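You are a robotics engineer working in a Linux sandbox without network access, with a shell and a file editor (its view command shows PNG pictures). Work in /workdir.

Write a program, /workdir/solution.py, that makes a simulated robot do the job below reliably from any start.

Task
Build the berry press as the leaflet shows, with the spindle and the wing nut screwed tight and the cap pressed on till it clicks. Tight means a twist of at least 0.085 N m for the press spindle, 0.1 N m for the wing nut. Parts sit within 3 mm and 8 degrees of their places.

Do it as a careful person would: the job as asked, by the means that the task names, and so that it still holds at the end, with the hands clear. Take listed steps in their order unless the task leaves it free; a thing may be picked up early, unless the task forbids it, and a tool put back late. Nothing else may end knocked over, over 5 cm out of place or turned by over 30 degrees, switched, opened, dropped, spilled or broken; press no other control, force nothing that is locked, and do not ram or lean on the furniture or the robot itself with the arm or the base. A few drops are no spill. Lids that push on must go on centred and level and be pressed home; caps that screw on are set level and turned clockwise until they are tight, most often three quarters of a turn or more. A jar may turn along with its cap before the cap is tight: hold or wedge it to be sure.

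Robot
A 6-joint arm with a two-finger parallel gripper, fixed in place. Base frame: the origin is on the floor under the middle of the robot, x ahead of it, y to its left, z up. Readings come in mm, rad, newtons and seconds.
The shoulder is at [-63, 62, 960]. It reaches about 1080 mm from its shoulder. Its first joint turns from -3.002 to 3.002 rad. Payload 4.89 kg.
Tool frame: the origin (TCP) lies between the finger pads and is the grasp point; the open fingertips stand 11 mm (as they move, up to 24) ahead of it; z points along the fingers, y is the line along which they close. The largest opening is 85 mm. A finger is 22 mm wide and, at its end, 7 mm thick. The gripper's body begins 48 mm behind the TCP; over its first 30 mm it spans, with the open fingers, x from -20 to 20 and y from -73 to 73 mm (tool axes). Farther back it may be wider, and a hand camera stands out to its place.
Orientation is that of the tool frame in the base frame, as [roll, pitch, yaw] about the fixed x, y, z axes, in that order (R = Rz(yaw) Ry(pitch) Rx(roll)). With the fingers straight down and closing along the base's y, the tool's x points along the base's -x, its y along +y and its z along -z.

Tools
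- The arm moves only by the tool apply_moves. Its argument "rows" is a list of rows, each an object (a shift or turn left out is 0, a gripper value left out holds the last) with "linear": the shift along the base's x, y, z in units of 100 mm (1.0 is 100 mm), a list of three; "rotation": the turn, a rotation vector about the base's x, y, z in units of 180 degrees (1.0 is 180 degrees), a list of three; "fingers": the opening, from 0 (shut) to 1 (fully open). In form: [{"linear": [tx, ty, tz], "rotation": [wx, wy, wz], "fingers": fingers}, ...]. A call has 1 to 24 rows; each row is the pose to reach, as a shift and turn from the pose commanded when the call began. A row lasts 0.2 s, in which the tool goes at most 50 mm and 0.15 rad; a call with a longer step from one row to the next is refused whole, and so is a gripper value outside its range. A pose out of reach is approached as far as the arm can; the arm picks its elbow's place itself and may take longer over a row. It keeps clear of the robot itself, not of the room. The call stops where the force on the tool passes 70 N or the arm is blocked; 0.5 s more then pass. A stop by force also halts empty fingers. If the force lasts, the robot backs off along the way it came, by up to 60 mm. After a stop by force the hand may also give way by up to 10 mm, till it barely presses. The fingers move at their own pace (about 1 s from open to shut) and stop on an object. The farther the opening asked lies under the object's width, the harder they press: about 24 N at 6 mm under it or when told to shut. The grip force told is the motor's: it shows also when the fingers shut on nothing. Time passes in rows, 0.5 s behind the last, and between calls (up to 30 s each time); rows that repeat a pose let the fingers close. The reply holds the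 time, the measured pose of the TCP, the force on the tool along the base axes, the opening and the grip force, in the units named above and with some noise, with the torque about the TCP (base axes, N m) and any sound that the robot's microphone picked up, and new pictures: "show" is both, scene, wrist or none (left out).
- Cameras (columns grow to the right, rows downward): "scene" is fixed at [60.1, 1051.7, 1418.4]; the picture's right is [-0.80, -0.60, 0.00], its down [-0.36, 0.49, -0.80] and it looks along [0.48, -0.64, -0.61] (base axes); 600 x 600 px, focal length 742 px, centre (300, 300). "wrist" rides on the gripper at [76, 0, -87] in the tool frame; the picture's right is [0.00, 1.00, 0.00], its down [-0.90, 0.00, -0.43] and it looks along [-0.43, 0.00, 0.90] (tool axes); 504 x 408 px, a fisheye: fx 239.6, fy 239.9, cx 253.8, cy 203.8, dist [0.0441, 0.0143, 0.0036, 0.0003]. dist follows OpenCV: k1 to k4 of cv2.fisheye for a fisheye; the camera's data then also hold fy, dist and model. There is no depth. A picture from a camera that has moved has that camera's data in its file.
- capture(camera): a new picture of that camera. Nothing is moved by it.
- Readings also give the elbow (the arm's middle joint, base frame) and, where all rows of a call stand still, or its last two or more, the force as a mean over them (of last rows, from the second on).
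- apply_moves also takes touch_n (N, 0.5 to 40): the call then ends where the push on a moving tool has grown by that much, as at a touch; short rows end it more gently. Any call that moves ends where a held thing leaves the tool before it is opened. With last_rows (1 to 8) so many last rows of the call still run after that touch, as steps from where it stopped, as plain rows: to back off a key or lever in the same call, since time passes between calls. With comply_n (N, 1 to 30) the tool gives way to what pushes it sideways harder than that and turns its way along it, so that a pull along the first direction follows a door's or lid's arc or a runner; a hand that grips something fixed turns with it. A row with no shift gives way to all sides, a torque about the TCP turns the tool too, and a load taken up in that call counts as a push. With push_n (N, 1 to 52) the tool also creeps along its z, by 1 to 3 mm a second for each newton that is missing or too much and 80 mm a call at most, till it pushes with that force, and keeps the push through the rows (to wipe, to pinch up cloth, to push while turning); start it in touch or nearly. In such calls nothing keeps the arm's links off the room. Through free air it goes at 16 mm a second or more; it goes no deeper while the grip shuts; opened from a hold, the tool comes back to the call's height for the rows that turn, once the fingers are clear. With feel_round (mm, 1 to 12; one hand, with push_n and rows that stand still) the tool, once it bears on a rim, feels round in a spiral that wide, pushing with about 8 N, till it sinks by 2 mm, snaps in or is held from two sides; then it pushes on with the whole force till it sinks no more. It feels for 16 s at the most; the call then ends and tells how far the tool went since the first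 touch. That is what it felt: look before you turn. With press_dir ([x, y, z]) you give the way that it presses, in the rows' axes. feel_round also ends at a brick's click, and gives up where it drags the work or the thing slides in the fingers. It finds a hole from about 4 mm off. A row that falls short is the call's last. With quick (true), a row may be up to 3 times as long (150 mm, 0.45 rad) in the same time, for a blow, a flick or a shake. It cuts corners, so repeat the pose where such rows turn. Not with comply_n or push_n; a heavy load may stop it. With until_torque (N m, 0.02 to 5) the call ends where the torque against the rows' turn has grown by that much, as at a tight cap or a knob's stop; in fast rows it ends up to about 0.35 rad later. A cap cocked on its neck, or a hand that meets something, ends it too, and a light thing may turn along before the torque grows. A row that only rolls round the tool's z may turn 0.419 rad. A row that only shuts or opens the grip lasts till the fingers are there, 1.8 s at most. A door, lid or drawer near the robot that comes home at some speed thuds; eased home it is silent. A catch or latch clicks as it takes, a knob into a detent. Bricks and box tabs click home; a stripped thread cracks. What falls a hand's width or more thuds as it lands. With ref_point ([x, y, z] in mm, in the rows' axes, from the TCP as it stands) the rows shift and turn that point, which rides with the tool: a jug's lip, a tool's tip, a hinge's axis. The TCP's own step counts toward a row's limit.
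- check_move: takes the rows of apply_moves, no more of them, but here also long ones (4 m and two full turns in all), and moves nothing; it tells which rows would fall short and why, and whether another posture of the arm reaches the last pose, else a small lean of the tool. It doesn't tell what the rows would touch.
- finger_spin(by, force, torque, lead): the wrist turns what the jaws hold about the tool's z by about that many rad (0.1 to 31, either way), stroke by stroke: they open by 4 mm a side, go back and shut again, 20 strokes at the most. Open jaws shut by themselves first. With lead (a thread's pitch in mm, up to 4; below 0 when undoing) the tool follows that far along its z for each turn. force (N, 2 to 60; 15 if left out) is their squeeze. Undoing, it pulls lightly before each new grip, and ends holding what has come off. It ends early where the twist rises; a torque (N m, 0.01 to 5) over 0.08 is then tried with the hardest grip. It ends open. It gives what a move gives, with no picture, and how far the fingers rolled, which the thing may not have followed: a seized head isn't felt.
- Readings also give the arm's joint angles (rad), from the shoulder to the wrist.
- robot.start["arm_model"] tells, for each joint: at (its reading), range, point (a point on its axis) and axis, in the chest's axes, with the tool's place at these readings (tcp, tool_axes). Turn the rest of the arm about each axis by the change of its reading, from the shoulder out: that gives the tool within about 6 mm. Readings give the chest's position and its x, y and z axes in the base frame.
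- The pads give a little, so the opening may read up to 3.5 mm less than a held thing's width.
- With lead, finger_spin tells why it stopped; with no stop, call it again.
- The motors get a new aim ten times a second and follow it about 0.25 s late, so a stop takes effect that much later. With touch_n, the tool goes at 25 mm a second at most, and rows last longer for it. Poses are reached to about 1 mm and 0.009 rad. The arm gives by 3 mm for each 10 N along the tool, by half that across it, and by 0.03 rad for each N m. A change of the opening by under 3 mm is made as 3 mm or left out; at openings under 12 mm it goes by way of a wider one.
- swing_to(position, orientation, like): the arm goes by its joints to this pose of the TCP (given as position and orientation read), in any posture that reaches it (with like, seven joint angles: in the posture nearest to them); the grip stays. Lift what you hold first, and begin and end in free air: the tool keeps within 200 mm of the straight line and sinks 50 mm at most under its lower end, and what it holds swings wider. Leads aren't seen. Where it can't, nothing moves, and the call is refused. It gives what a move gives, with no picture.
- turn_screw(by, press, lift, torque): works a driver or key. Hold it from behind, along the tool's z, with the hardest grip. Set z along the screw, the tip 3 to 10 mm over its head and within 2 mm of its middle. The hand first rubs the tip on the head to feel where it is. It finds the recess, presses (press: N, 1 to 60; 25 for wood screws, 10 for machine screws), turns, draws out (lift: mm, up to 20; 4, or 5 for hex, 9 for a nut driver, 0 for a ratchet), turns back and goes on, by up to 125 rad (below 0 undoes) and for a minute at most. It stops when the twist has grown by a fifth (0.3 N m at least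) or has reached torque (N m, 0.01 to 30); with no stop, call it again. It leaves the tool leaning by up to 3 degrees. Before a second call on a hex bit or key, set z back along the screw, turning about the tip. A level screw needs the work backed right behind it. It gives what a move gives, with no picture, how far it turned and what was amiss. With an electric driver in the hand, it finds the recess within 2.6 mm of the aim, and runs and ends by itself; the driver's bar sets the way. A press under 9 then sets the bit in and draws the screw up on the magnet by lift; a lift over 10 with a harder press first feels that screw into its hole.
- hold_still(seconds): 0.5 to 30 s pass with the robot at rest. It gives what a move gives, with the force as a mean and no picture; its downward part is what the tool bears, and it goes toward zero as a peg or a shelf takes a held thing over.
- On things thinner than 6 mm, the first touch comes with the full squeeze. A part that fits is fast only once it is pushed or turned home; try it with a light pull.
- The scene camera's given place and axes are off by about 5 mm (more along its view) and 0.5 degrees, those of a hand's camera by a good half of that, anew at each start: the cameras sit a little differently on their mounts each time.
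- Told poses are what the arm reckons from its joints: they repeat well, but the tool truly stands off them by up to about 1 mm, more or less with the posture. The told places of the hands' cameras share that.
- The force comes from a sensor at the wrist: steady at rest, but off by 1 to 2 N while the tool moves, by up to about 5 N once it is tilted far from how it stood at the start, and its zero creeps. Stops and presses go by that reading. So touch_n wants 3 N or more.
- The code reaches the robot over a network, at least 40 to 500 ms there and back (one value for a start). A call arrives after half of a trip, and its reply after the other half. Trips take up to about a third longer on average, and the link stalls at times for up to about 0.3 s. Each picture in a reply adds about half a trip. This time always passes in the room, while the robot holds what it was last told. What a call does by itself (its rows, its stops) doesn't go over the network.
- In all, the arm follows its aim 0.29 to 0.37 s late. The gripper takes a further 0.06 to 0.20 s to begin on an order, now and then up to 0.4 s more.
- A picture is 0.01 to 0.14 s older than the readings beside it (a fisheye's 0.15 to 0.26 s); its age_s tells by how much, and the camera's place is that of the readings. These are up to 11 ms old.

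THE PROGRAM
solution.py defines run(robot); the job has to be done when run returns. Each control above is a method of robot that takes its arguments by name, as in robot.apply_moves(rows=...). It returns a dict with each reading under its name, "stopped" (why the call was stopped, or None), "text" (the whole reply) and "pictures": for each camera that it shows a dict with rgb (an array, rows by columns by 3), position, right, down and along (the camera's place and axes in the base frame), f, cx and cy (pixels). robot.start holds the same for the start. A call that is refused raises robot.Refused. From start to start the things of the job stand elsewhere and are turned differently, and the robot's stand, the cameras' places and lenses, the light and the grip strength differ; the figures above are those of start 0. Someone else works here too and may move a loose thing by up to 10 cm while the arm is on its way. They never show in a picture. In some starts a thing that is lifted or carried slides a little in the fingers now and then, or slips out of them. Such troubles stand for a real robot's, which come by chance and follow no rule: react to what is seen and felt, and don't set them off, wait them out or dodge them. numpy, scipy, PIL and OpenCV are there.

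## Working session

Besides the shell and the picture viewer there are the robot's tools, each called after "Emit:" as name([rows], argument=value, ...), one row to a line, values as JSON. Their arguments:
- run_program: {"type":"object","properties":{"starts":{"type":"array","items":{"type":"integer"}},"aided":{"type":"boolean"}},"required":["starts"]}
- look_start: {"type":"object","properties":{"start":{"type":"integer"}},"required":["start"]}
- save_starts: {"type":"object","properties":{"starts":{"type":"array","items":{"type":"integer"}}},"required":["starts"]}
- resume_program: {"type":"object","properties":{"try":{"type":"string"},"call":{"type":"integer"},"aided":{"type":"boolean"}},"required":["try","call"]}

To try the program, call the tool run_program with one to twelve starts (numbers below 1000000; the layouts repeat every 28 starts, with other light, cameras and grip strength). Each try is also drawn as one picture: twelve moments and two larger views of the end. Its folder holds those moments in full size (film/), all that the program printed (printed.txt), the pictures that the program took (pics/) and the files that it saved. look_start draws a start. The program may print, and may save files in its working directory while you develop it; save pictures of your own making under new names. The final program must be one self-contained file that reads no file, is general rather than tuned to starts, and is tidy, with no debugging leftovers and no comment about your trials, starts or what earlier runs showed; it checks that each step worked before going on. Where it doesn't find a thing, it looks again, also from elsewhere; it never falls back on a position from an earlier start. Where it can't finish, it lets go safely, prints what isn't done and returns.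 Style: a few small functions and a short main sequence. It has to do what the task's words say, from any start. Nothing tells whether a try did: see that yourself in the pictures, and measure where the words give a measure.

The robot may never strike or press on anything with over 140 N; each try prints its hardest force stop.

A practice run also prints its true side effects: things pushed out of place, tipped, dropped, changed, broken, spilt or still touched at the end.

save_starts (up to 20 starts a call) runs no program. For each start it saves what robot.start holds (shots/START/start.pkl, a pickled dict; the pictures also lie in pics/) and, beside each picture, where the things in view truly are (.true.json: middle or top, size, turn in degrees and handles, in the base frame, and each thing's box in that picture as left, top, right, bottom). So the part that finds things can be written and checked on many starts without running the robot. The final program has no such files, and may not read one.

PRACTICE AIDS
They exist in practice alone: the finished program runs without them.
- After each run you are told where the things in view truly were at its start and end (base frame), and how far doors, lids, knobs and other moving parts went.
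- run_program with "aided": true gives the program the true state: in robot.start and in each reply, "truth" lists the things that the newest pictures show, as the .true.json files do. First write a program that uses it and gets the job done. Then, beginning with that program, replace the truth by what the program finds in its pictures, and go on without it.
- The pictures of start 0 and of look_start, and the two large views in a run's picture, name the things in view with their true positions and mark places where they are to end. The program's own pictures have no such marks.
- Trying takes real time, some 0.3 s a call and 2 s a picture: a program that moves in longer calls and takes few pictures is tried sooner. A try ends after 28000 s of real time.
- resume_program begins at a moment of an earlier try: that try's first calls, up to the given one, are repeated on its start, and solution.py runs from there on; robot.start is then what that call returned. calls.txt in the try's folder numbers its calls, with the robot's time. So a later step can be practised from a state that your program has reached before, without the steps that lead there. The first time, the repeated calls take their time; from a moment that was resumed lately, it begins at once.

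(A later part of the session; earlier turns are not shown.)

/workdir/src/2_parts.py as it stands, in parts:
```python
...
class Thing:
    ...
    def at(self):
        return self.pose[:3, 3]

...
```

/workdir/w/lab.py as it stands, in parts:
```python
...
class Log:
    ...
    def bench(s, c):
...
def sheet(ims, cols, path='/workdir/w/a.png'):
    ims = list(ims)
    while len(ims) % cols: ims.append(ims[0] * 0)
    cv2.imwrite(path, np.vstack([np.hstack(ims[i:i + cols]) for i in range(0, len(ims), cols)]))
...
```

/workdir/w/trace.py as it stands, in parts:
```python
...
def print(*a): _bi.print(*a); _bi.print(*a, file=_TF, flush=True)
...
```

```bash
cd /workdir && ls runs | grep ^036; ls runs/036_start170 | head -30; cat w/d_spindle.py w/drops3.py; cat w/lab.py; cat w/trace.py
```

```text
036_start170
036_start173
036_start178
036_start182
036_start185
036_start186
036_start188
036_start191
calls.txt
film
film.png
log.pkl
pics
printed.txt
solution.py
trace.txt
_DROPS, _CLEAR, _END = [('spindle', n) for n in (1, 2, 3, 4)], 30, PLATE
_lu0, _seen, _drop = line_up, [], []
def line_up(bench, seat, period):
    name = bench.load.kind.name; _seen.append(name); n = _seen.count(name)
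    if (name, n) in _DROPS: _drop.append(bench)
    try: return _lu0(bench, seat, period)
    finally: _drop.clear()
_fo0 = Arm.follow
def _follow(arm, path, opening=None, **k):
    if not _drop: return _fo0(arm, path, opening, **k)
    b = _drop.pop(); rng = np.random.default_rng(int(abs(arm.pose[:3, 3]).sum() * 10) + len(_seen))
    ok = [i for i, p in enumerate(path) if norm(b.carried(p)[0].at[:2] - b.pan.at[:2]) > _CLEAR and i > 2]
    i = int(rng.choice(ok)) if ok else 0; i = max(i - 2, 0)
    if i > 15: _fo0(arm, path[:i - 6]); path, i = path[i - 6:], 6
    rows = [dict(linear=list((p[:3, 3] - arm.aim[:3, 3]) / 100), rotation=list(turn_of(p @ inv(arm.aim)) / PI), **({'fingers': (b.load.width + 25) / 85} if j >= i else {})) for j, p in enumerate(path[:i + 4])]
    _p('FAULT drop False', b.load.kind.name, 'at', b.carried(path[min(i + 2, len(path) - 1)])[0].at.round(), 'pan', b.pan.at.round())
    arm.call('apply_moves', rows=rows); arm.set_fingers(0)
    return False
Arm.follow = _follow
_install0 = install
def install(bench, kind, seat, action):
    if kind is _END: raise Stuck('end of test')
    return _install0(bench, kind, seat, action)
_locate0, _lost = Bench.locate, []
def _locate(b, thing):
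    try: _locate0(b, thing)
    except Trouble:
        _lost.append(1)
        if len(_lost) > 1: raise Stuck('test: lost twice')
        raise
Bench.locate = _locate
def _obm(r, views, part):
    if part.slant > 0.1 or r is not part: _p('  mark False', _d(r), 'changed' * (r is not part))
_wrap(_G, 'orient_by_mark', _obm)
import glob, pickle, time, sys
exec(''.join(open(f).read() for f in sorted(glob.glob('/workdir/src/[0-9]*.py'))))
np.set_printoptions(precision=2, suppress=True, linewidth=170)
KINDS={k.name:k for k in [k for g in KIT for k in g]+[PAN]}
def toolpose(d):
    T = np.eye(4); T[:3,:3] = Rotation.from_euler('xyz', d['orientation']).as_matrix(); T[:3,3] = d['position']; return T
def load(path):
    L = pickle.load(open(path + '/log.pkl', 'rb')); mount = np.eye(4)
    V = {n: View(d['pictures']['wrist'], Thing(gripper(round(d['opening'])), toolpose(d)), mount) for n, d in L if 'wrist' in d['pictures']}
    return V, dict(L), mount
class Log:
        L = pickle.load(open('/workdir/runs/' + path + '/log.pkl', 'rb'))
        s.raw = {e[1]: e for e in L if e[0] == 'view'}; s.calls = {e[1]: e for e in L if e[0] == 'call'}; s.ids = list(s.raw)
        s.old = int(path[:3]) <= 23; s.mount = s.raw[s.ids[-1]][5]['mount'].copy()
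    def view(s, c):
        _, _, lens, pose, o, _ = s.raw[c]
        return View(dict(lens, rgb=cv2.imdecode(lens['rgb'], 1)), Thing(gripper(round(o)), pose), s.mount)
    def bench(s, c):
        _, _, _, pose, o, st = s.raw[c]; b = Bench.__new__(Bench)
        b.arm = type('A', (), dict(pose=pose, aim=pose, opening=o))()
        b.board = None if st['board'] is None else Thing(BOARD, st['board']); b.leaflet = b.board and Thing(LEAFLET, b.board.pose @ frame((273, 0, 0)))
        b.pan = None if st['pan'] is None else Thing(PAN, st['pan'])
        fix = lambda n, p: p @ spin(PI / 2) if s.old and n == 'stave' else p
        b.loose = [Thing(KINDS[n], fix(n, p)) for n, p in st['loose']]
        for n, p in st['built']: p = fix(n, p); b.loose.append(Thing(KINDS[n], p)); b.build_in(b.loose[-1], p)
        b.truth = st.get('truth'); b.tried = []; b.holders = []
        l = st['load']; b.load = l and Load(KINDS[l[0]], l[1], width=l[2], taken_at=l[3])
        return b
def overlay(v, things, half=60, k=4, others=(), centre=None, label='', dots=True):
    uvs = [v.project(apply(t.pose, v.visible(t, others)[:, :3])) for t in things]
    uv = np.vstack(uvs) if uvs else np.zeros((0,2)); c = (uv.mean(0) if centre is None and len(uv) else np.array(centre if centre is not None else (252,204))).round()
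    A = np.array([[k, 0, (half - c[0]) * k], [0, k, (half - c[1]) * k]], float)
    im = cv2.warpAffine(v.lens['rgb'][:, :, ::-1], A, (int(2 * half * k),) * 2, flags=cv2.INTER_CUBIC)
    for p in uv[:len(uv)*dots] @ A[:, :2].T + A[:, 2]: cv2.circle(im, tuple(np.round(p * 16).astype(int)), 16, (0, 255, 0), -1, cv2.LINE_AA, 4)
    cv2.putText(im, label, (5, 20), 0, 0.6, (0, 255, 255), 2)
    return im
def sheet(ims, cols, path='/workdir/w/a.png'):
    ims = list(ims)
    while len(ims) % cols: ims.append(ims[0] * 0)
    cv2.imwrite(path, np.vstack([np.hstack(ims[i:i + cols]) for i in range(0, len(ims), cols)]))
def desc(t): return f"{t.kind.name:8s} {t.at.round(1)} yaw {np.degrees(yaw_of(t.pose)):6.1f} tilt {np.degrees(norm(lean_of(t.pose[:3,2]))):4.1f} s {t.score:.2f}"
def dm(a, b):
    m = inv(a) @ b
    return f"d{m[:3,3].round(1)} r{np.degrees(turn_of(m)).round(1)}"


# ======== DEV TRACE ========
import pickle as _pk, time as _tm, traceback as _tb, builtins as _bi
_LOG, _S = [], dict(built=[], fit=None, n=0, t=0.0, calls=0)
np.set_printoptions(precision=1, suppress=True, linewidth=200)
_TF = open('trace.txt', 'w')
def _p(*a): _bi.print(f"[{_S['t']:6.1f} c{_S['calls']}]", *a, file=_TF, flush=True)
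def print(*a): _bi.print(*a); _bi.print(*a, file=_TF, flush=True)
def _d(t): return f"{t.kind.name} {t.at.round(1)} yaw {np.degrees(yaw_of(t.pose)):.1f} tilt {np.degrees(norm(lean_of(t.pose[:3,2]))):.1f} s {t.score:.2f}"
def _m(a, b):
    m = inv(a) @ b
    return f"d{m[:3,3].round(1)} r{np.degrees(turn_of(m)).round(1)}"
def _wrap(owner, name, after):
    get, put = (owner.get, owner.__setitem__) if isinstance(owner, dict) else (lambda n: getattr(owner, n), lambda n, v: setattr(owner, n, v))
    f = get(name)
    def g(*a, **k):
        r = f(*a, **k); after(r, *a, **k); return r
    put(name, g)
_G = globals()
_wrap(_G, 'fit', lambda r, views, thing, *a, **k: _S.update(fit=(thing.pose.copy(), r)))
def _lastfit(): return f"{_m(_S['fit'][0], _S['fit'][1].pose)} s {_S['fit'][1].score:.2f}"
def _call(r, arm, control, **k):
    y = arm.reply; _S['t'] = y['time']; _S['calls'] += 1
    _LOG.append(('call', _S['calls'], control, {a: b for a, b in k.items() if a != 'rows'}, {a: b for a, b in y.items() if a not in ('pictures', 'truth')}))
    if 'rows' in k and k.get('touch_n', 0) > 5 or y['stopped'] and 'touch_n' not in k or y.get('heard') or control != 'apply_moves' or 'push_n' in k:
        _p('   call', control, {a: b for a, b in k.items() if a != 'rows'}, 'stopped:', y['stopped'], 'heard:', y.get('heard'), y['position'], 'F', y['wrist_force'], 'T', y['torque'], 'o', y['opening'],
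           [l for l in y['text'].split('\n') if l.split(':')[0] not in y and l.strip() and l.strip()[0] not in '[]'])
_wrap(Arm, 'call', _call)
def _view(v, arm):
    _S['calls'] += 1; _S['n'] += 1; _S['vpose'] = arm.pose; b = _S.get('bench')
    state = dict(mount=arm.mount.copy(), board=b.board and b.board.pose, pan=b.pan and b.pan.pose, loose=[(t.kind.name, t.pose) for t in b.loose],
                 built=list(_S['built']), truth=_S.get('truth'), load=b.load and (b.load.kind.name, b.load.pose, b.load.width, b.load.taken_at))
    _LOG.append(('view', _S['calls'], dict(v.lens, rgb=cv2.imencode('.png', v.lens['rgb'])[1]), arm.pose, arm.opening, state))
_wrap(Arm, 'view', _view)
_wrap(Bench, '__init__', lambda r, b, robot: _S.update(bench=b))
def _stock(r, b):
    _p('stock', _d(b.board), '|', _d(b.pan), 'mount', b.arm.mount[:3, 3], turn_of(b.arm.mount) * 100)
    _p('   staves', ' '.join(f'{t.score:.2f}' for t in b.loose if t.kind is STAVE))
    for t in b.loose:
        if t.kind is not STAVE: _p('  ', _d(t))
_wrap(Bench, 'take_stock', _stock)
for _n in ('fit_pan', 'fit_resting'): _wrap(_G, _n, lambda r, *a, **k: _S.update(found=r))
def _on(r, views, nut, others): _p('  nut ends', len(views), [round(float(fit(views, w, (2, 2, 1, 0, 0, 3), others, 2).score), 2) for w in (r, end_for_end(r))], 'slant %.0f' % np.degrees(r.slant), 'changed' * (r is not nut))
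_wrap(_G, 'orient_nut', _on)
def _oc(r, views, cap):
    view, way = max(product(views, (cap, end_for_end(cap))), key=lambda p: (p[1].at - p[0].camera[:3, 3]) @ p[1].pose[:3, 2] / norm(p[1].at - p[0].camera[:3, 3]))
    m, f = (np.median(sample(view.image, view.project(apply(way.pose, np.insert(ring(q), 2, 0, 1)))[None])) for q in (2, 7.5))
    _p('  cap ends', len(views), 'middle %.0f face %.0f' % (m, f), 'slant %.0f' % np.degrees(r.slant))
_wrap(_G, 'orient_cap', _oc)
_measure = Bench.measure
def _meas(b, thing, guess):
    old = guess.pose; sc = []; r0 = _G['rated']
    def rr(views, *a):
        t = r0(views, *a)
        if len(views) == 1: sc.append(round(float(t.score), 2))
        return t
    _G['rated'] = rr
    try: ok = _measure(b, thing, guess)
    finally: _G['rated'] = r0
    _p('measure', ok, _d(_S['found']), _m(old, _S['found'].pose), sc); return ok
Bench.measure = _meas
_wrap(Bench, 'has_stayed', lambda r, b, t, v: _p('  stayed', t.kind.name, r, _lastfit()))
def _lu(r, b, seat, period):
    t = b.carried(_S['vpose'])[0]; mid = apply(t.pose, [0, 0, t.kind.points[:, 2].max() / 2])
    for x in _S.get('truth') or []:
        if t.kind.name in x['name'] and norm(mid - x['centre']) < 20: _p('  load', t.kind.name, f"d{(x['centre'] - mid).round(1)} tilt {x['tilt']}")
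_wrap(_G, 'line_up', _lu)
_wrap(Bench, 'build_in', lambda r, b, part, seat: _S['built'].append((part.kind.name, seat)))
class _Proxy:
    def __init__(s, robot): s._r = robot
    def __getattr__(s, n): return getattr(s._r, n)
    def capture(s, **k):
        r = s._r.capture(**k); _S['truth'] = r.get('truth'); return r
_wrap(_G, 'sits_at', lambda r, b, part, seat: _p('  SITS', part.kind.name, r, _lastfit()))
_wrap(_G, 'choose_grip', lambda r, b, part, seat: _p('  grip w', r.width, *['yaw %.0f lean %.0f gap %.1f |' % (np.degrees(yaw_of(g @ DOWN)), np.degrees(norm(lean_of(-g[:3, 2]))), b.gaps(g, r.width + SLACK, 10, part).min()) for g in (r.here, r.there)], 'cost %.0f %.0f %.0f' % (r.cost, strain(r.here), crowding(b, part, r.here, r.width))))
_wrap(Arm, 'feel_to', lambda r, arm, goal: _p('  feel', round(r, 1), 'touch' if arm.reply['stopped'] else '', (arm.pose - goal)[:2, 3], 'F', arm.reply['wrist_force'], 'o', arm.opening))
_run = run
def run(robot):
    t0 = _tm.process_time()
    try: _run(_Proxy(robot))
    except Exception: _tb.print_exc(file=__import__('sys').stdout)
    _p('cpu', round(_tm.process_time() - t0), 'views', _S['n'])
    _pk.dump(_LOG, open('log.pkl', 'wb'))
```

View /workdir/runs/036_start170/film.png

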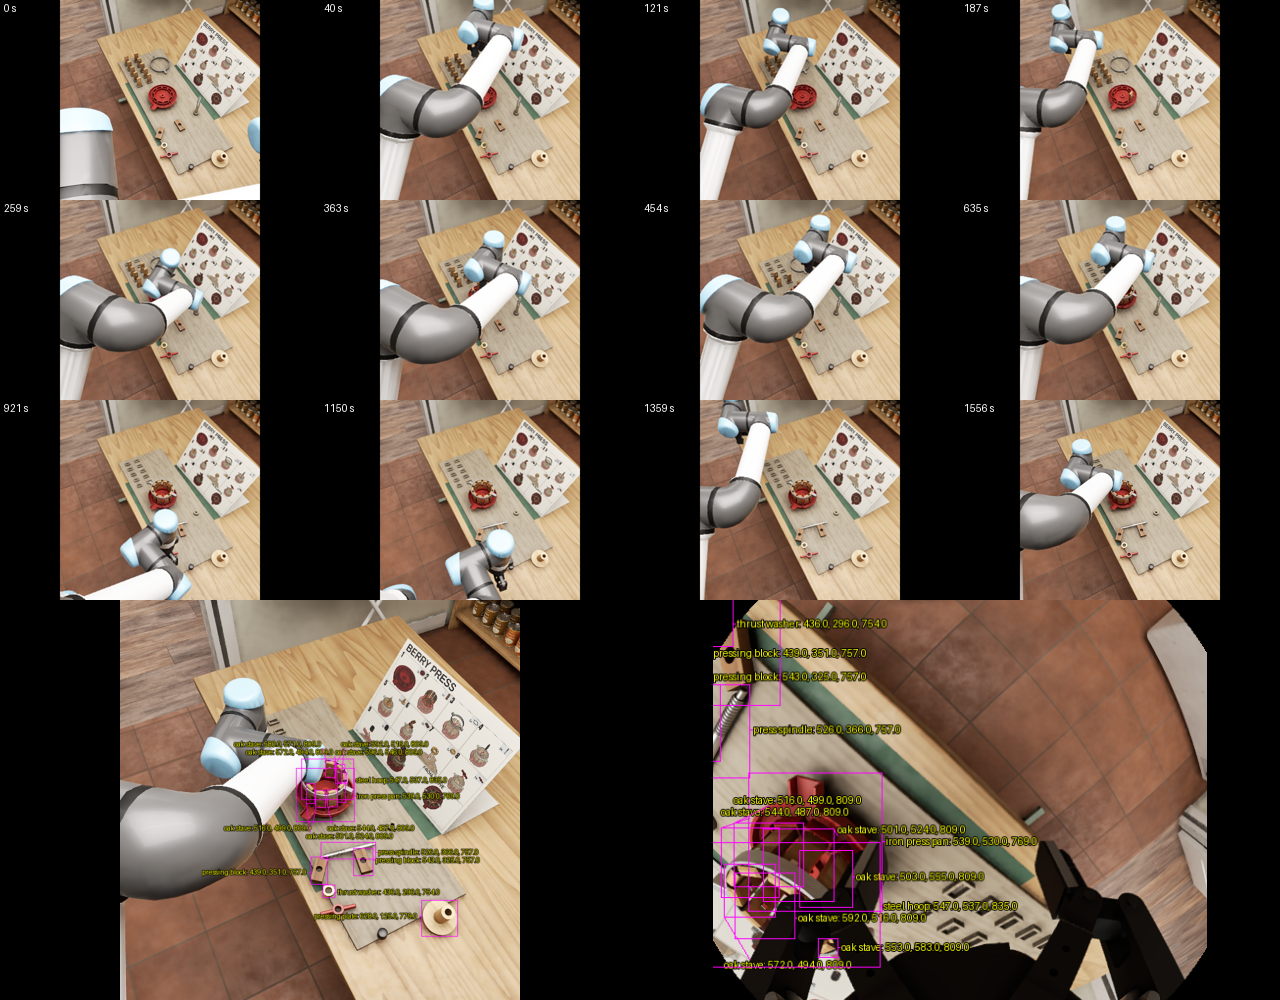

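```bash
cd /workdir && for s in 185 186 188 191; do echo "=== $s"; sed -n '/FAULT/,$p' runs/036_start$s/trace.txt | grep -v "feel\|call " | cut -c1-170 | head -48; done
```

```text
=== 185
[ 562.5 c259] FAULT drop False spindle at [659. 281. 861.] pan [649. 416. 750.]
Trying again: the spindle slipped out of the fingers.
[ 575.4 c267] measure True spindle [660.2 280.5 750. ] yaw -0.2 tilt 0.0 s 0.37 d[ 0.4 -0.3  0.1] r[-0.1  0.1  0. ] [0.34, 0.35]
[ 575.4 c267]   grip w 14 yaw 30 lean 0 gap 10.0 | yaw 24 lean 0 gap 10.0 | cost 0 0 0
[ 579.2 c269]   stayed spindle True d[-0.  -0.2  0. ] r[0. 0. 0.] s 0.34
[ 587.5 c272] FAULT drop False spindle at [660. 290. 880.] pan [649. 416. 750.]
Trying again: the spindle slipped out of the fingers.
[ 601.3 c280] measure False spindle [647.8 287.3 750. ] yaw 41.2 tilt 0.0 s 0.06 d[-15.8  -1.9  -0.1] r[-0.2 -0.2 -0. ] [0.02, 0.09]
[ 647.8 c292] measure True spindle [659.8 280.3 749.9] yaw 0.0 tilt 0.0 s 0.38 d[-0.3 -0.2 -0.1] r[0. 0. 0.] [0.28, 0.35]
[ 647.8 c292]   grip w 14 yaw -30 lean 0 gap 10.0 | yaw 24 lean 0 gap 10.0 | cost 0 1 0
[ 652.0 c294]   stayed spindle True d[ 0.3 -0.1  0. ] r[0. 0. 0.] s 0.41
[ 660.4 c297] FAULT drop False spindle at [660. 280. 862.] pan [649. 416. 750.]
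Trying again: the spindle slipped out of the fingers.
[ 674.0 c305] measure False spindle [658.8 271.6 751.1] yaw -29.6 tilt 14.9 s 0.06 d[ 3.7 -7.9  1.1] r[ -2.6 -14.6   0.4] [0.21, -0.03]
[ 720.6 c317] measure False spindle [770.3 213.5 746.8] yaw 176.3 tilt 90.0 s 0.16 d[19.1  6.2  1.1] r[ 0.6 -5.4 -5.1] [0.13, 0.18]
[ 727.2 c321] measure False spindle [771.3 214.9 747.1] yaw 176.1 tilt 90.0 s 0.14 d[ 10.   -8.3 -20.5] r[ 1.2  0.  -0. ] [0.17, 0.11]
[ 734.4 c325] measure False spindle [692.8 586.4 750. ] yaw 74.6 tilt 0.0 s 0.04 d[ 20.2 -10.1  -8.7] r[-1.3 43.8  0.5] [0.07, 0.03]
[ 807.3 c351] measure False spindle [373.5 -22.  737.9] yaw 58.9 tilt 95.1 s 0.14 d[ 9.   0.1 -7. ] r[  0.7   5.5 -29.1] [0.13, 0.15]
[ 813.4 c355] measure False spindle [380.6 180.9 767.8] yaw -96.7 tilt 84.6 s 0.19 d[ 1.  -4.6 18.1] r[1.3 0.6 0.2] [0.19, 0.19]
[ 889.9 c383]   mark False spindle [415.1 340.3 746.9] yaw -89.6 tilt 90.0 s 0.32 
[ 889.9 c383] measure True spindle [415.1 340.3 746.9] yaw -89.6 tilt 90.0 s 0.32 d[ -2.9   1.  139.8] r[177.6   4.3  11.6] [0.2, 0.41]
[ 889.9 c383]   grip w 14 yaw 90 lean 40 gap -7.2 | yaw -90 lean 50 gap 10.0 | cost 3 2 4176
[ 889.9 c383]   grip w 139.0 yaw 0 lean 34 gap 1.5 | yaw -60 lean 34 gap 1.5 | cost 36 0 48
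[ 894.9 c385]   stayed spindle False d[ 0.  -3.7 -2.5] r[-0.  0.  0.] s 0.12
Trying again: the spindle has moved.
[ 903.2 c391]   mark False spindle [415.  337.5 746.9] yaw -89.6 tilt 90.0 s 0.31 changed
[ 903.2 c391] measure True spindle [416.1 198.5 746.9] yaw 90.4 tilt 90.0 s 0.31 d[ -0.   -0.1 141.8] r[180.   0.  -0.] [0.19, 0.42]
[ 903.2 c391]   grip w 14 yaw 90 lean 40 gap -7.1 | yaw -90 lean 50 gap 10.0 | cost 3 2 4116
[ 903.2 c391]   grip w 139.0 yaw 0 lean 34 gap 1.5 | yaw -60 lean 34 gap 1.5 | cost 36 0 47
[ 908.5 c393]   stayed spindle False d[ 0.  -4.6 -3. ] r[-0.2  0.  -0. ] s 0.11
Trying again: the spindle has moved.
[ 916.6 c399]   mark False spindle [415.3 337.1 746.9] yaw -89.7 tilt 90.0 s 0.30 changed
[ 916.6 c399] measure True spindle [416.1 198.1 746.9] yaw 90.3 tilt 90.0 s 0.30 d[  0.    0.  139.4] r[-179.9   -0.     0. ] [0.16, 0.41]
[ 916.6 c399]   grip w 14 yaw 90 lean 40 gap -7.2 | yaw -90 lean 50 gap 10.0 | cost 3 2 4186
[ 916.6 c399]   grip w 139.0 yaw 0 lean 34 gap 1.5 | yaw -60 lean 34 gap 1.5 | cost 36 0 47
[ 921.9 c401]   stayed spindle False d[ 0.  -4.7 -2.7] r[-0.2  0.  -0. ] s 0.10
Trying again: the spindle has moved.
[ 930.0 c407]   mark False spindle [415.  337.1 746.9] yaw -89.7 tilt 90.0 s 0.33 changed
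[ 930.0 c407] measure True spindle [415.7 198.1 746.9] yaw 90.3 tilt 90.0 s 0.33 d[  0.   -0.4 139. ] r[-179.9   -0.    -0. ] [0.21, 0.43]
[ 930.0 c407]   grip w 14 yaw 90 lean 40 gap -6.8 | yaw -90 lean 50 gap 10.0 | cost 3 2 3995
[ 930.0 c407]   grip w 139.0 yaw 0 lean 34 gap 1.5 | yaw -60 lean 34 gap 1.5 | cost 36 0 45
[ 935.4 c409]   stayed spindle False d[ 0.  -4.3 -1.6] r[-0.4  0.  -0. ] s 0.10
Trying again: the spindle has moved.
[ 944.0 c415]   mark False spindle [415.  340.3 746.9] yaw -89.5 tilt 90.0 s 0.28 
[ 944.0 c415] measure True spindle [415.  340.3 746.9] yaw -89.5 tilt 90.0 s 0.28 d[ 0.  -0.1 -3.2] r[-0.2 -0.  -0. ] [0.16, 0.39]
[ 944.0 c415]   grip w 14 yaw 90 lean 40 gap -7.1 | yaw -90 lean 50 gap 10.0 | cost 3 2 4147
[ 944.0 c415]   grip w 139.0 yaw 0 lean 34 gap 1.4 | yaw -60 lean 34 gap 1.5 | cost 36 0 48
[ 949.3 c417]   stayed spindle True d[ 0.  -4.  -2.1] r[-0.  0.  0.] s 0.13
=== 186
[ 643.4 c275] FAULT drop False spindle at [506. 473. 862.] pan [415. 553. 750.]
Trying again: the spindle slipped out of the fingers.
[ 660.7 c283] measure False spindle [503.  482.5 748.8] yaw 90.1 tilt 18.8 s 0.04 d[ 3.4 -4.6 -1.1] r[  0.6 -18.7  -0.1] [-0.01, 0.07]
[ 710.8 c295] measure False spindle [368.2 508.9 740.7] yaw -89.2 tilt 90.6 s 0.32 d[ 6.3 -1.  -4.8] r[0.1 0.6 1. ] [0.31, 0.32]
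[ 718.6 c299]   mark False spindle [525.7 455.6 752.2] yaw 56.0 tilt 44.0 s 0.34 changed
[ 718.6 c299] measure True spindle [447.9 512.8 852.2] yaw 51.3 tilt 136.0 s 0.34 d[  4.1  -0.9 142.8] r[-130.7 -122.     1.2] [0.31, 0.36]
[ 718.6 c299]   grip w 14 yaw 116 lean 44 gap -3.9 | yaw 46 lean 0 gap 10.0 | cost 446 70 2439
[ 718.6 c299]   grip w 14 yaw 122 lean 20 gap 6.9 | yaw 30 lean 34 gap 10.0 | cost 282 1 5
[ 727.3 c301]   stayed spindle True d[-0.6 -0.5 -0.5] r[ 0. -0.  0.] s 0.16
[ 758.8 c313] measure True spindle [611.3 379.6 750. ] yaw 30.1 tilt 0.0 s 0.40 d[-0.3  0.3 -3.2] r[ 0.3  0.2 -0. ] [0.32, 0.4]
[ 758.8 c313]   grip w 14 yaw 0 lean 0 gap 10.0 | yaw 46 lean 0 gap 10.0 | cost 0 0 0
[ 763.1 c315]   stayed spindle True d[ 0.9 -0.5  0. ] r[0. 0. 0.] s 0.39
[ 772.4 c318] FAULT drop False spindle at [564. 421. 790.] pan [415. 553. 750.]
Trying again: the spindle slipped out of the fingers.
[ 787.0 c326] measure False spindle [533.3 416.1 750. ] yaw 38.5 tilt 0.0 s 0.03 d[-25.3   2.7   0.1] r[-0.   0.3  0. ] [0.03, 0.02]
[ 836.8 c338] measure False spindle [375.9 413.7 755.3] yaw -108.9 tilt 42.4 s 0.05 d[-0.  -0.5  6.9] r[ 0.3  1.  -0.3] [0.06, 0.04]
[ 914.2 c364] measure False spindle [367.9 361.5 740.1] yaw 122.5 tilt 89.9 s 0.30 d[ 16.9  -0.5 147.3] r[172.7 -50.5  -0.1] [0.3, 0.28]
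[ 923.2 c368] measure False spindle [324.8 115.8 736.1] yaw -122.1 tilt 89.8 s 0.16 d[ 10.8   0.4 158.9] r[-172.9  -49.5    0.2] [0.13, 0.19]
[ 929.8 c372] measure False spindle [339.4 125.8 736.5] yaw -95.1 tilt 88.7 s 0.18 d[20.4 -1.1 -0.1] r[ 0.3 -1.3 -4.7] [0.19, 0.16]
[ 938.2 c376] measure False spindle [363.2 414.1 748. ] yaw -96.8 tilt 43.9 s 0.05 d[-2.3 -4.2 -1.9] r[-1.3 -1.4  1.2] [0.08, 0.03]
[1019.7 c404] measure False spindle [368.4 505.9 741.2] yaw -89.0 tilt 91.0 s 0.32 d[15.8  1.9  0.4] r[0.  1.  1.2] [0.35, 0.27]
[1027.8 c408] measure False spindle [342.1 176.2 790.1] yaw -128.6 tilt 95.8 s 0.02 d[-4.1  3.3  6.2] r[ 5.5  3.3 -1.2] [0.02, 0.02]
[1036.4 c412] measure False spindle [389.5 639.8 748.2] yaw 73.6 tilt 8.6 s 0.06 d[-5.2 10.  -6.9] r[-1.1 22.8  0. ] [0.1, 0.01]
[1044.4 c416] measure False spindle [389.3 222.5 747. ] yaw 89.9 tilt 90.0 s 0.21 d[ 9.9 -1.8  4.2] r[ 0.1  0.  -0. ] [0.26, 0.16]
Trying again: the spindle was not found.
[1055.1 c422] measure True pan [414.9 553.4 749.7] yaw 75.7 tilt 0.0 s 0.24 d[ 0.2 -0.3  0. ] r[ 0.   0.  -0.1] [0.22, 0.26]
[1064.6 c426] measure True block [395.9 367.5 749.9] yaw 151.5 tilt 0.0 s 0.53 d[ 0.3 -0.1  0.1] r[ 0.   0.  -0.1] [0.44, 0.59]
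[1070.8 c430] measure True block [500.7 355.5 749.8] yaw 89.9 tilt 0.0 s 0.50 d[ 0.5  0.  -0.1] r[0. 0. 0.] [0.56, 0.43]
[1120.2 c442] measure False spindle [334.6 416.7 735.7] yaw -40.0 tilt 47.6 s 0.02 d[ -1.5  10.3 -15.1] r[ 0.1 -3.6 84.7] [0.04, 0.01]
[1128.5 c446] measure False spindle [464.5 496.7 756.9] yaw -41.0 tilt 90.0 s 0.14 d[  0.   -2.5 129.8] r[-171.3    0.     0. ] [0.15, 0.13]
[1207.0 c472] measure False spindle [368.2 507.7 740. ] yaw -91.7 tilt 89.8 s 0.34 d[ 38.7  -1.5 141.7] r[-178.4    3.7   21.1] [0.37, 0.29]
[1216.2 c476] measure False spindle [401.  848.7 756.8] yaw -0.3 tilt 90.0 s 0.15 d[0.1 0.1 2.9] r[ 0.  0. -0.] [0.08, 0.22]
[1228.7 c481] measure False spindle [324.1 -64.6 737.2] yaw 86.8 tilt 90.2 s 0.15 d[ 9.7  1.  -3.6] r[-0.   0.2 -3. ] [0.15, 0.15]
[1237.7 c485] measure False spindle [385.7 456.7 748.1] yaw -122.5 tilt 8.7 s 0.09 d[ 4.7  2.7 -3.6] r[ 0.   6.7 -0. ] [0.07, 0.1]
[1318.5 c513] measure False spindle [367.9 367.9 740.7] yaw 121.4 tilt 90.3 s 0.33 d[16.2 -1.5 -3.6] r[ 0.3  0.2 31.7] [0.37, 0.28]
[1326.0 c517] measure False spindle [340.1 182.5 734.5] yaw 129.7 tilt 88.5 s 0.14 d[ 22.5   1.7 124.3] r[168.7 -60.2  -2. ] [0.19, 0.09]
[1333.6 c521] measure False spindle [333.6  41.4 756.9] yaw 89.8 tilt 90.0 s 0.18 d[  0.   -4.3 129.4] r[-179.9   -0.     0. ] [0.19, 0.17]
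[1343.0 c525] measure False spindle [391.9 638.5 769.7] yaw 87.6 tilt 8.7 s 0.08 d[ 1.8  7.9 13.2] r[ 2.1  5.7 -0.4] [0.05, 0.1]
Stopped: test: lost twice. Not done: spindle, plate, block, block, washer, wing nut, cap.
[1347.1 c527] cpu 632 views 205
=== 188
[ 590.4 c260] FAULT drop False spindle at [454. 424. 790.] pan [316. 535. 750.]
Trying again: the spindle slipped out of the fingers.
[ 605.2 c268] measure False spindle [450.6 444.5 745.9] yaw 66.8 tilt 20.0 s -0.01 d[14.   0.5 -4.2] r[  1.6 -19.8  -0.2] [0.01, -0.06]
[ 653.7 c280] measure False spindle [268.8 387.2 759.4] yaw -104.4 tilt 14.7 s 0.05 d[ 7.8 -5.   6.5] r[ 1.2 26.4 -0.6] [0.13, -0.03]
[ 660.7 c284] measure False spindle [415.9 537.2 769.2] yaw -29.5 tilt 95.9 s 0.19 d[  4.1  -5.3 -17.4] r[-2.2 -1.3 -0.5] [0.28, 0.09]
[ 735.5 c310] measure False spindle [278.8 728.  809.8] yaw -101.9 tilt 102.7 s 0.20 d[ -9.2 -12.1  -1.1] r[-1.7  1.5  0.2] [0.33, 0.07]
[ 742.4 c314] measure False spindle [285.2 420.4 798.4] yaw -89.6 tilt 112.5 s 0.12 d[ 0.  -2.2  1.5] r[-3.4 17.   0.7] [0.03, 0.22]
[ 748.1 c318] measure False spindle [269.2 386.1 760.6] yaw -110.1 tilt 14.5 s 0.06 d[ 6.6 -4.1  6. ] r[-0.5 29.   0.2] [0.12, -0.0]
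[ 825.9 c346] measure False spindle [267.  727.  741.4] yaw -177.0 tilt 90.6 s 0.28 d[  5.5   2.3 142.1] r[130.4 123.6   0.7] [0.29, 0.26]
[ 833.8 c350] measure False spindle [274.5 294.8 782.4] yaw 88.3 tilt 75.5 s 0.11 d[8.3 3.8 4.7] r[ 2.6 -4.9  0.3] [0.1, 0.11]
[ 839.8 c354] measure False spindle [235.9 233.9 746.9] yaw -90.1 tilt 90.0 s 0.16 d[ -0.3  -9.3 126. ] r[-175.9    2.9  -18.5] [0.14, 0.18]
[ 847.5 c358] measure False spindle [251.  472.5 746.6] yaw -134.2 tilt 18.0 s 0.02 d[-8.6  2.6 -0.5] r[ 0.2 39.5 -0. ] [0.0, 0.04]
Trying again: the spindle was not found.
[ 856.6 c364] measure True pan [315.8 534.5 749.9] yaw 52.7 tilt 0.0 s 0.41 d[-0.3 -0.3 -0. ] r[ 0.   0.  -0.1] [0.44, 0.39]
[ 865.6 c368] measure True block [329.9 354.6 749.8] yaw 90.1 tilt 0.0 s 0.49 d[0.1 0.2 0.1] r[ 0.   0.  -0.9] [0.55, 0.42]
[ 871.3 c372] measure True block [399.8 354.8 749.9] yaw 90.2 tilt 0.0 s 0.46 d[0.  0.9 0.2] r[0.  0.  0.2] [0.36, 0.55]
[ 919.4 c384] measure False spindle [235.5 479.2 753.6] yaw -120.1 tilt 17.9 s 0.04 d[-3.7 -5.2  5.6] r[ 1.1 42.5 -0.1] [-0.01, 0.08]
[ 993.3 c410] measure False spindle [290.3 727.2 790.5] yaw -137.8 tilt 110.6 s 0.14 d[4.7 6.8 2.3] r[-9.1  5.3  0.5] [0.2, 0.08]
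[1000.3 c414] measure False spindle [285.2 421.7 798.5] yaw -91.3 tilt 99.5 s 0.12 d[ 0.4 -2.1 -0. ] r[-2.3  4.5  0.4] [0.03, 0.21]
[1006.1 c418] measure False spindle [265.9 381.5 736.6] yaw -110.5 tilt 15.9 s 0.02 d[ -6.   -5.5 -15.1] r[-3.9 59.2  0.9] [0.01, 0.04]
[1083.7 c446] measure False spindle [267.1 589.2 739.2] yaw 91.2 tilt 90.0 s 0.28 d[7.8 2.2 4.4] r[-0.  -0.   1.3] [0.28, 0.27]
[1091.4 c450] measure False spindle [280.4 293.7 784.9] yaw 87.2 tilt 76.7 s 0.10 d[ 3.  -1.9  4.2] r[-0.  -3.4  0.5] [0.08, 0.13]
[1097.5 c454] measure False spindle [236.8 268.6 742.5] yaw -128.3 tilt 88.6 s 0.15 d[  1.6 -12.2 145.8] r[-179.9   -5.8   -2.8] [0.18, 0.12]
[1104.8 c458] measure False spindle [268.4 394.1 750.6] yaw -104.6 tilt 9.1 s 0.04 d[-6.4 -3.5  1.7] r[-0.4 32.8  0.2] [0.13, -0.05]
Stopped: test: lost twice. Not done: spindle, plate, block, block, washer, wing nut, cap.
[1108.7 c460] cpu 581 views 181
=== 191
[ 523.5 c257] FAULT drop False spindle at [424. 395. 880.] pan [387. 426. 749.]
Trying again: the spindle slipped out of the fingers.
[ 539.5 c265] measure False spindle [421.  369.6 750. ] yaw 114.3 tilt 0.0 s 0.06 d[-36.2   6.2   0. ] r[ 0. -0. -0.] [0.09, 0.04]
[ 585.5 c277] measure False spindle [274.5 371.4 737. ] yaw -5.9 tilt 91.5 s 0.21 d[10.  -0.1 11.3] r[ 0.7  1.5 83.8] [0.2, 0.22]
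[ 592.0 c281] measure False spindle [317.1 430.7 740.5] yaw -122.5 tilt 89.8 s 0.26 d[  6.4   0.2 -17.6] r[  0.1  -0.2 -32.5] [0.18, 0.33]
[ 598.2 c285] measure False spindle [288.2 402.  742.4] yaw -175.7 tilt 92.8 s 0.13 d[  4.5   1.  156.4] r[129.7 121.2   2.5] [0.18, 0.07]
[ 669.0 c311] measure False spindle [336.  322.8 830.4] yaw -95.5 tilt 121.4 s 0.07 d[ 6.2  2.9 -3.7] r[-2.9 11.5  0.8] [0.07, 0.07]
[ 675.3 c315] measure False spindle [299.6  70.5 776.7] yaw -87.3 tilt 79.8 s 0.05 d[-3.7  3.3 -0.6] r[ 1.6 -3.5  0.9] [0.05, 0.06]
[ 681.9 c319] measure False spindle [317.3 392.1 747.6] yaw -143.5 tilt 8.4 s 0.03 d[-6.7  1.8 -2.9] r[ 0.3 24.7 -0. ] [-0.01, 0.07]
[ 687.7 c323] measure False spindle [317.2 625.7 742.1] yaw -128.2 tilt 90.6 s 0.25 d[  4.8   1.4 141.7] r[169.8  58.8   0.8] [0.21, 0.29]
[ 759.9 c351] measure False spindle [316.7 339.9 744.7] yaw -84.6 tilt 94.1 s 0.34 d[ 32.9   3.5 134.4] r[178.7  -3.2  -3.6] [0.29, 0.38]
[ 766.6 c355] measure False spindle [270.3 -15.4 748.9] yaw 125.1 tilt 99.7 s 0.16 d[8.  5.3 9.9] r[ 6.   8.4 38.3] [0.16, 0.15]
[ 772.5 c359] measure False spindle [285.1 279.6 748.7] yaw -47.3 tilt 96.8 s 0.14 d[  8.2   8.4 -20. ] r[ 0.   7.3 40.5] [0.12, 0.15]
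[ 779.1 c363] measure False spindle [463.6 384.  750. ] yaw -21.6 tilt 0.0 s 0.04 d[-13.3  -3.4  16.7] r[-1.8 23.7  0.4] [0.0, 0.07]
Trying again: the spindle was not found.
[ 786.4 c369] measure True pan [387.1 426.5 749.4] yaw -141.8 tilt 0.0 s 0.40 d[-0. -0. -0.] r[ 0.   0.  -0.2] [0.38, 0.41]
[ 794.2 c373] measure True block [380.3 254.4 749.8] yaw 89.9 tilt 0.0 s 0.54 d[-0.2 -0.2 -0.1] r[ 0.   0.  -0.7] [0.53, 0.52]
[ 798.8 c377] measure True block [450.3 254.5 749.8] yaw 89.9 tilt 0.0 s 0.59 d[-0.1 -0.4  0. ] r[ 0.  0. -0.] [0.62, 0.52]
[ 844.3 c389]   mark False spindle [268.5 238.7 784.5] yaw 89.2 tilt 88.6 s 0.25 
[ 844.3 c389] measure True spindle [268.5 238.7 784.5] yaw 89.2 tilt 88.6 s 0.25 d[-13.   17.5 -18.2] r[ -1.3  -3.7 -33.8] [0.2, 0.3]
[ 844.3 c389]   grip w 14 yaw 90 lean 40 gap -8.3 | yaw 30 lean 48 gap 10.0 | cost 21 1 4730
[ 844.3 c389]   grip w 14 yaw 90 lean 0 gap 10.0 | yaw 150 lean 0 gap 4.1 | cost 0 1 0
[ 851.0 c391]   stayed spindle False d[ 0.1 -2.9  0.8] r[ 0.4  0.  -0. ] s 0.08
Trying again: the spindle has moved.
[ 860.2 c397] measure False spindle [265.6 237.4 792.7] yaw 92.4 tilt 88.4 s 0.19 d[-8.3  2.7 -1.1] r[-0.1 -0.2  3.1] [0.22, 0.16]
[ 905.1 c409] measure False spindle [318.6 197.9 734. ] yaw 167.9 tilt 86.6 s 0.36 d[-0.8 -8.3  0.2] r[-3.2  0.1 -3.4] [0.29, 0.41]
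[ 912.3 c413] measure False spindle [493.7 559.  744.6] yaw 21.3 tilt 49.7 s 0.06 d[  0.  -10.4 -15. ] r[ -0.9  -2.5 -33. ] [0.04, 0.07]
[ 979.7 c439] measure False spindle [313.7 499.3 741.3] yaw 52.3 tilt 57.9 s 0.07 d[9.1 4.6 3.4] r[ -2.8   2.2 -34.3] [0.07, 0.07]
[ 987.9 c443] measure False spindle [305.6  92.1 782.8] yaw -124.0 tilt 83.6 s 0.03 d[-4.8  5.2 -0.6] r[ 6.7 -2.1  0.6] [0.01, 0.05]
[ 993.9 c447] measure False spindle [317.2 388.2 741. ] yaw -2.4 tilt 91.1 s 0.20 d[16.  -3.  12.4] r[ 0.7  1.  87.5] [0.15, 0.24]
[ 999.8 c451] measure False spindle [323.  401.5 750. ] yaw -143.7 tilt 0.0 s 0.04 d[-16.   -2.3   1.2] r[ 0.6 16.4 -0.1] [0.06, 0.02]
[1072.9 c480] measure False spindle [293.1  89.1 718. ] yaw -87.5 tilt 71.5 s 0.19 d[ 39.  -16.9 114.2] r[-174.     9.9   28.8] [0.19, 0.19]
[1080.0 c484] measure False spindle [317.6 339.7 740.1] yaw -90.9 tilt 92.0 s 0.37 d[16.8 -0.3  3.4] r[-0.3  2.  -1.2] [0.42, 0.3]
[1085.8 c488] measure False spindle [285.8 138.2 746.4] yaw 82.8 tilt 94.6 s 0.11 d[ -0.9 -11.2  16.9] r[-0.9 16.4 -6.2] [0.16, 0.07]
[1092.2 c492] measure False spindle [463.6 384.3 750. ] yaw -21.7 tilt 0.0 s 0.05 d[-15.   -2.4  25.6] r[-2.6 24.8  0.6] [0.01, 0.08]
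Stopped: test: lost twice. Not done: spindle, plate, block, block, washer, wing nut, cap.
[1095.3 c494] cpu 681 views 198
```

```bash
cd /workdir/w && cat > t90.py <<'E'
from lab import *
for s in (170,173,178,182,185,186,188,191):
    L=Log(f'036_start{s}'); last=None
    print('==',s, 'pan', L.bench(L.ids[-1]).pan.at.round())
    for c in L.ids:
        for x in L.raw[c][5].get('truth') or []:
            if 'spindle' in x['name']:
                k=(tuple(np.round(np.array(x['centre'])/4)), round(x['tilt']/10))
                if k!=last and c>250: print(c,{a:b for a,b in x.items() if a not in('name','box')})
                last=k
E
python3 t90.py 2>&1 | cut -c1-220
```

```text
== 170 pan [549. 535. 750.]
== 173 pan [519. 421. 750.]
== 178 pan [565. 420. 750.]
== 182 pan [431. 585. 750.]
== 185 pan [649. 416. 750.]
== 186 pan [415. 553. 750.]
== 188 pan [316. 534. 750.]
== 191 pan [387. 427. 749.]
```

```bash
cd /workdir/w && cat > t90.py <<'E'
from lab import *
L=Log('036_start170')
for c in L.ids[-3:]:
    print(c, L.raw[c][5].get('truth'))
E
python3 t90.py 2>&1 | cut -c1-1500; for s in 170 173 178 182 185 186 188 191; do echo == $s; ls ../runs/036_start$s/film | tail -3; tail -5 ../runs/036_start$s/printed.txt | cut -c1-300; done
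```

```text
574 [{'name': 'iron press pan', 'centre': [539.0, 530.0, 769.0], 'size': [148.0, 168.0, 39.0], 'yaw': -60.0, 'tilt': 0, 'foot_top_z': [750.0, 789.0]}, {'name': 'oak stave', 'centre': [596.0, 546.0, 809.0], 'size': [22.0, 17.0, 70.0], 'yaw': -78.0, 'tilt': 0, 'foot_top_z': [774.0, 844.0]}, {'name': 'oak stave', 'centre': [503.0, 555.0, 809.0], 'size': [22.0, 17.0, 70.0], 'yaw': -114.0, 'tilt': 2, 'foot_top_z': [774.0, 844.0]}, {'name': 'oak stave', 'centre': [592.0, 516.0, 809.0], 'size': [22.0, 17.0, 70.0], 'yaw': 66.0, 'tilt': 1, 'foot_top_z': [774.0, 844.0]}, {'name': 'oak stave', 'centre': [524.0, 577.0, 809.0], 'size': [22.0, 17.0, 70.0], 'yaw': 31.0, 'tilt': 2, 'foot_top_z': [774.0, 844.0]}, {'name': 'oak stave', 'centre': [544.0, 487.0, 809.0], 'size': [22.0, 17.0, 70.0], 'yaw': -6.0, 'tilt': 0, 'foot_top_z': [774.0, 844.0]}, {'name': 'oak stave', 'centre': [572.0, 494.0, 809.0], 'size': [22.0, 17.0, 70.0], 'yaw': -150.0, 'tilt': 1, 'foot_top_z': [774.0, 844.0]}, {'name': 'oak stave', 'centre': [553.0, 583.0, 809.0], 'size': [22.0, 17.0, 70.0], 'yaw': -6.0, 'tilt': 1, 'foot_top_z': [774.0, 844.0]}, {'name': 'oak stave', 'centre': [516.0, 499.0, 809.0], 'size': [22.0, 17.0, 70.0], 'yaw': -42.0, 'tilt': 0, 'foot_top_z': [774.0, 844.0]}, {'name': 'oak stave', 'centre': [580.0, 571.0, 809.0], 'size': [22.0, 17.0, 70.0], 'yaw': -41.0, 'tilt': 0, 'foot_top_z': [774.0, 844.0]}, {'name': 'oak stave', 'centre': [501.0, 524.0, 809.0], 'size': [22.0, 17.0, 70.0], 'yaw': 102.0, 'ti
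576 [{'name': 'iron press pan', 'centre': [539.0, 530.0, 769.0], 'size': [148.0, 168.0, 39.0], 'yaw': -60.0, 'tilt': 0, 'foot_top_z': [750.0, 789.0]}, {'name': 'oak stave', 'centre': [596.0, 546.0, 809.0], 'size': [22.0, 17.0, 70.0], 'yaw': -78.0, 'tilt': 0, 'foot_top_z': [774.0, 844.0]}, {'name': 'oak stave', 'centre': [503.0, 555.0, 809.0], 'size': [22.0, 17.0, 70.0], 'yaw': -114.0, 'tilt': 2, 'foot_top_z': [774.0, 844.0]}, {'name': 'oak stave', 'centre': [592.0, 516.0, 809.0], 'size': [22.0, 17.0, 70.0], 'yaw': 66.0, 'tilt': 1, 'foot_top_z': [774.0, 844.0]}, {'name': 'oak stave', 'centre': [524.0, 577.0, 809.0], 'size': [22.0, 17.0, 70.0], 'yaw': 31.0, 'tilt': 2, 'foot_top_z': [774.0, 844.0]}, {'name': 'oak stave', 'centre': [544.0, 487.0, 809.0], 'size': [22.0, 17.0, 70.0], 'yaw': -6.0, 'tilt': 0, 'foot_top_z': [774.0, 844.0]}, {'name': 'oak stave', 'centre': [572.0, 494.0, 809.0], 'size': [22.0, 17.0, 70.0], 'yaw': -150.0, 'tilt': 1, 'foot_top_z': [774.0, 844.0]}, {'name': 'oak stave', 'centre': [553.0, 583.0, 809.0], 'size': [22.0, 17.0, 70.0], 'yaw': -6.0, 'tilt': 1, 'foot_top_z': [774.0, 844.0]}, {'name': 'oak stave', 'centre': [516.0, 499.0, 809.0], 'size': [22.0, 17.0, 70.0], 'yaw': -42.0, 'tilt': 0, 'foot_top_z': [774.0, 844.0]}, {'name': 'oak stave', 'centre': [580.0, 571.0, 809.0], 'size': [22.0, 17.0, 70.0], 'yaw': -41.0, 'tilt': 0, 'foot_top_z': [774.0, 844.0]}, {'name': 'oak stave', 'centre': [501.0, 524.0, 809.0], 'size': [22.0, 17.0, 70.0], 'yaw': 102.0, 'ti
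578 [{'name': 'iron press pan', 'centre': [539.0, 530.0, 769.0], 'size': [148.0, 168.0, 39.0], 'yaw': -60.0, 'tilt': 0, 'foot_top_z': [750.0, 789.0]}, {'name': 'oak stave', 'centre': [596.0, 546.0, 809.0], 'size': [22.0, 17.0, 70.0], 'yaw': -78.0, 'tilt': 0, 'foot_top_z': [774.0, 844.0]}, {'name': 'oak stave', 'centre': [503.0, 555.0, 809.0], 'size': [22.0, 17.0, 70.0], 'yaw': -114.0, 'tilt': 2, 'foot_top_z': [774.0, 844.0]}, {'name': 'oak stave', 'centre': [592.0, 516.0, 809.0], 'size': [22.0, 17.0, 70.0], 'yaw': 66.0, 'tilt': 1, 'foot_top_z': [774.0, 844.0]}, {'name': 'oak stave', 'centre': [524.0, 577.0, 809.0], 'size': [22.0, 17.0, 70.0], 'yaw': 31.0, 'tilt': 2, 'foot_top_z': [774.0, 844.0]}, {'name': 'oak stave', 'centre': [544.0, 487.0, 809.0], 'size': [22.0, 17.0, 70.0], 'yaw': -6.0, 'tilt': 0, 'foot_top_z': [774.0, 844.0]}, {'name': 'oak stave', 'centre': [572.0, 494.0, 809.0], 'size': [22.0, 17.0, 70.0], 'yaw': -150.0, 'tilt': 1, 'foot_top_z': [774.0, 844.0]}, {'name': 'oak stave', 'centre': [553.0, 583.0, 809.0], 'size': [22.0, 17.0, 70.0], 'yaw': -6.0, 'tilt': 1, 'foot_top_z': [774.0, 844.0]}, {'name': 'oak stave', 'centre': [516.0, 499.0, 809.0], 'size': [22.0, 17.0, 70.0], 'yaw': -42.0, 'tilt': 0, 'foot_top_z': [774.0, 844.0]}, {'name': 'oak stave', 'centre': [580.0, 571.0, 809.0], 'size': [22.0, 17.0, 70.0], 'yaw': -41.0, 'tilt': 0, 'foot_top_z': [774.0, 844.0]}, {'name': 'oak stave', 'centre': [501.0, 524.0, 809.0], 'size': [22.0, 17.0, 70.0], 'yaw': 102.0, 'ti
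== 170
09_1150s.png
10_1359s.png
11_1556s.png
Trying again: the spindle slipped out of the fingers.
Trying again: the fingers missed the spindle.
Trying again: the spindle was not found.
Stopped: test: lost twice. Not done: spindle, plate, block, block, washer, wing nut, cap.
== 173
09_1154s.png
10_1305s.png
11_1502s.png
Trying again: the spindle slipped out of the fingers.
Trying again: the fingers missed the spindle.
Trying again: the spindle has moved.
Trying again: the spindle was not found.
Stopped: test: lost twice. Not done: spindle, plate, block, block, washer, wing nut, cap.
== 178
09_882s.png
10_1051s.png
11_1248s.png
Trying again: the spindle slipped out of the fingers.
Trying again: the spindle was not found.
Trying again: the fingers missed the spindle.
Stopped: test: lost twice. Not done: spindle, plate, block, block, washer, wing nut, cap.
== 182
09_800s.png
10_973s.png
11_1144s.png
Trying again: the spindle was not found.
Trying again: the spindle has moved.
Trying again: the spindle has moved.
Trying again: the spindle has moved.
Stopped: test: lost twice. Not done: spindle, plate, block, block, washer, wing nut, cap.
== 185
09_680s.png
10_895s.png
11_964s.png
Trying again: the spindle has moved.
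Trying again: the spindle has moved.
Trying again: the spindle has moved.
Trying again: the fingers missed the spindle.
Stopped: the spindle could not be fitted. Not done: spindle, plate, block, block, washer, wing nut, cap.
== 186
09_1071s.png
10_1204s.png
11_1347s.png
Trying again: the spindle slipped out of the fingers.
Trying again: the spindle slipped out of the fingers.
Trying again: the spindle was not found.
Stopped: test: lost twice. Not done: spindle, plate, block, block, washer, wing nut, cap.
== 188
09_733s.png
10_1044s.png
11_1109s.png
Trying again: the spindle slipped out of the fingers.
Trying again: the spindle was not found.
Stopped: test: lost twice. Not done: spindle, plate, block, block, washer, wing nut, cap.
== 191
09_758s.png
10_1029s.png
11_1095s.png
Trying again: the spindle slipped out of the fingers.
Trying again: the spindle was not found.
Trying again: the spindle has moved.
Stopped: test: lost twice. Not done: spindle, plate, block, block, washer, wing nut, cap.
```

```bash
cd /workdir/w && cat > t90.py <<'E'
from lab import *
ims=[]
for s in (170,173,178,182,185,186,188,191):
    fs=sorted(glob.glob(f'../runs/036_start{s}/film/*.png'))
    im=cv2.imread(fs[-2]); 
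    if not ims: print(im.shape)
    im=cv2.resize(im[60:560,80:580],(480,480)); cv2.putText(im,str(s),(5,20),0,0.7,(0,255,255),2); ims.append(im)
sheet(ims,4)
E
python3 t90.py
```

```text
(400, 640, 3)
```

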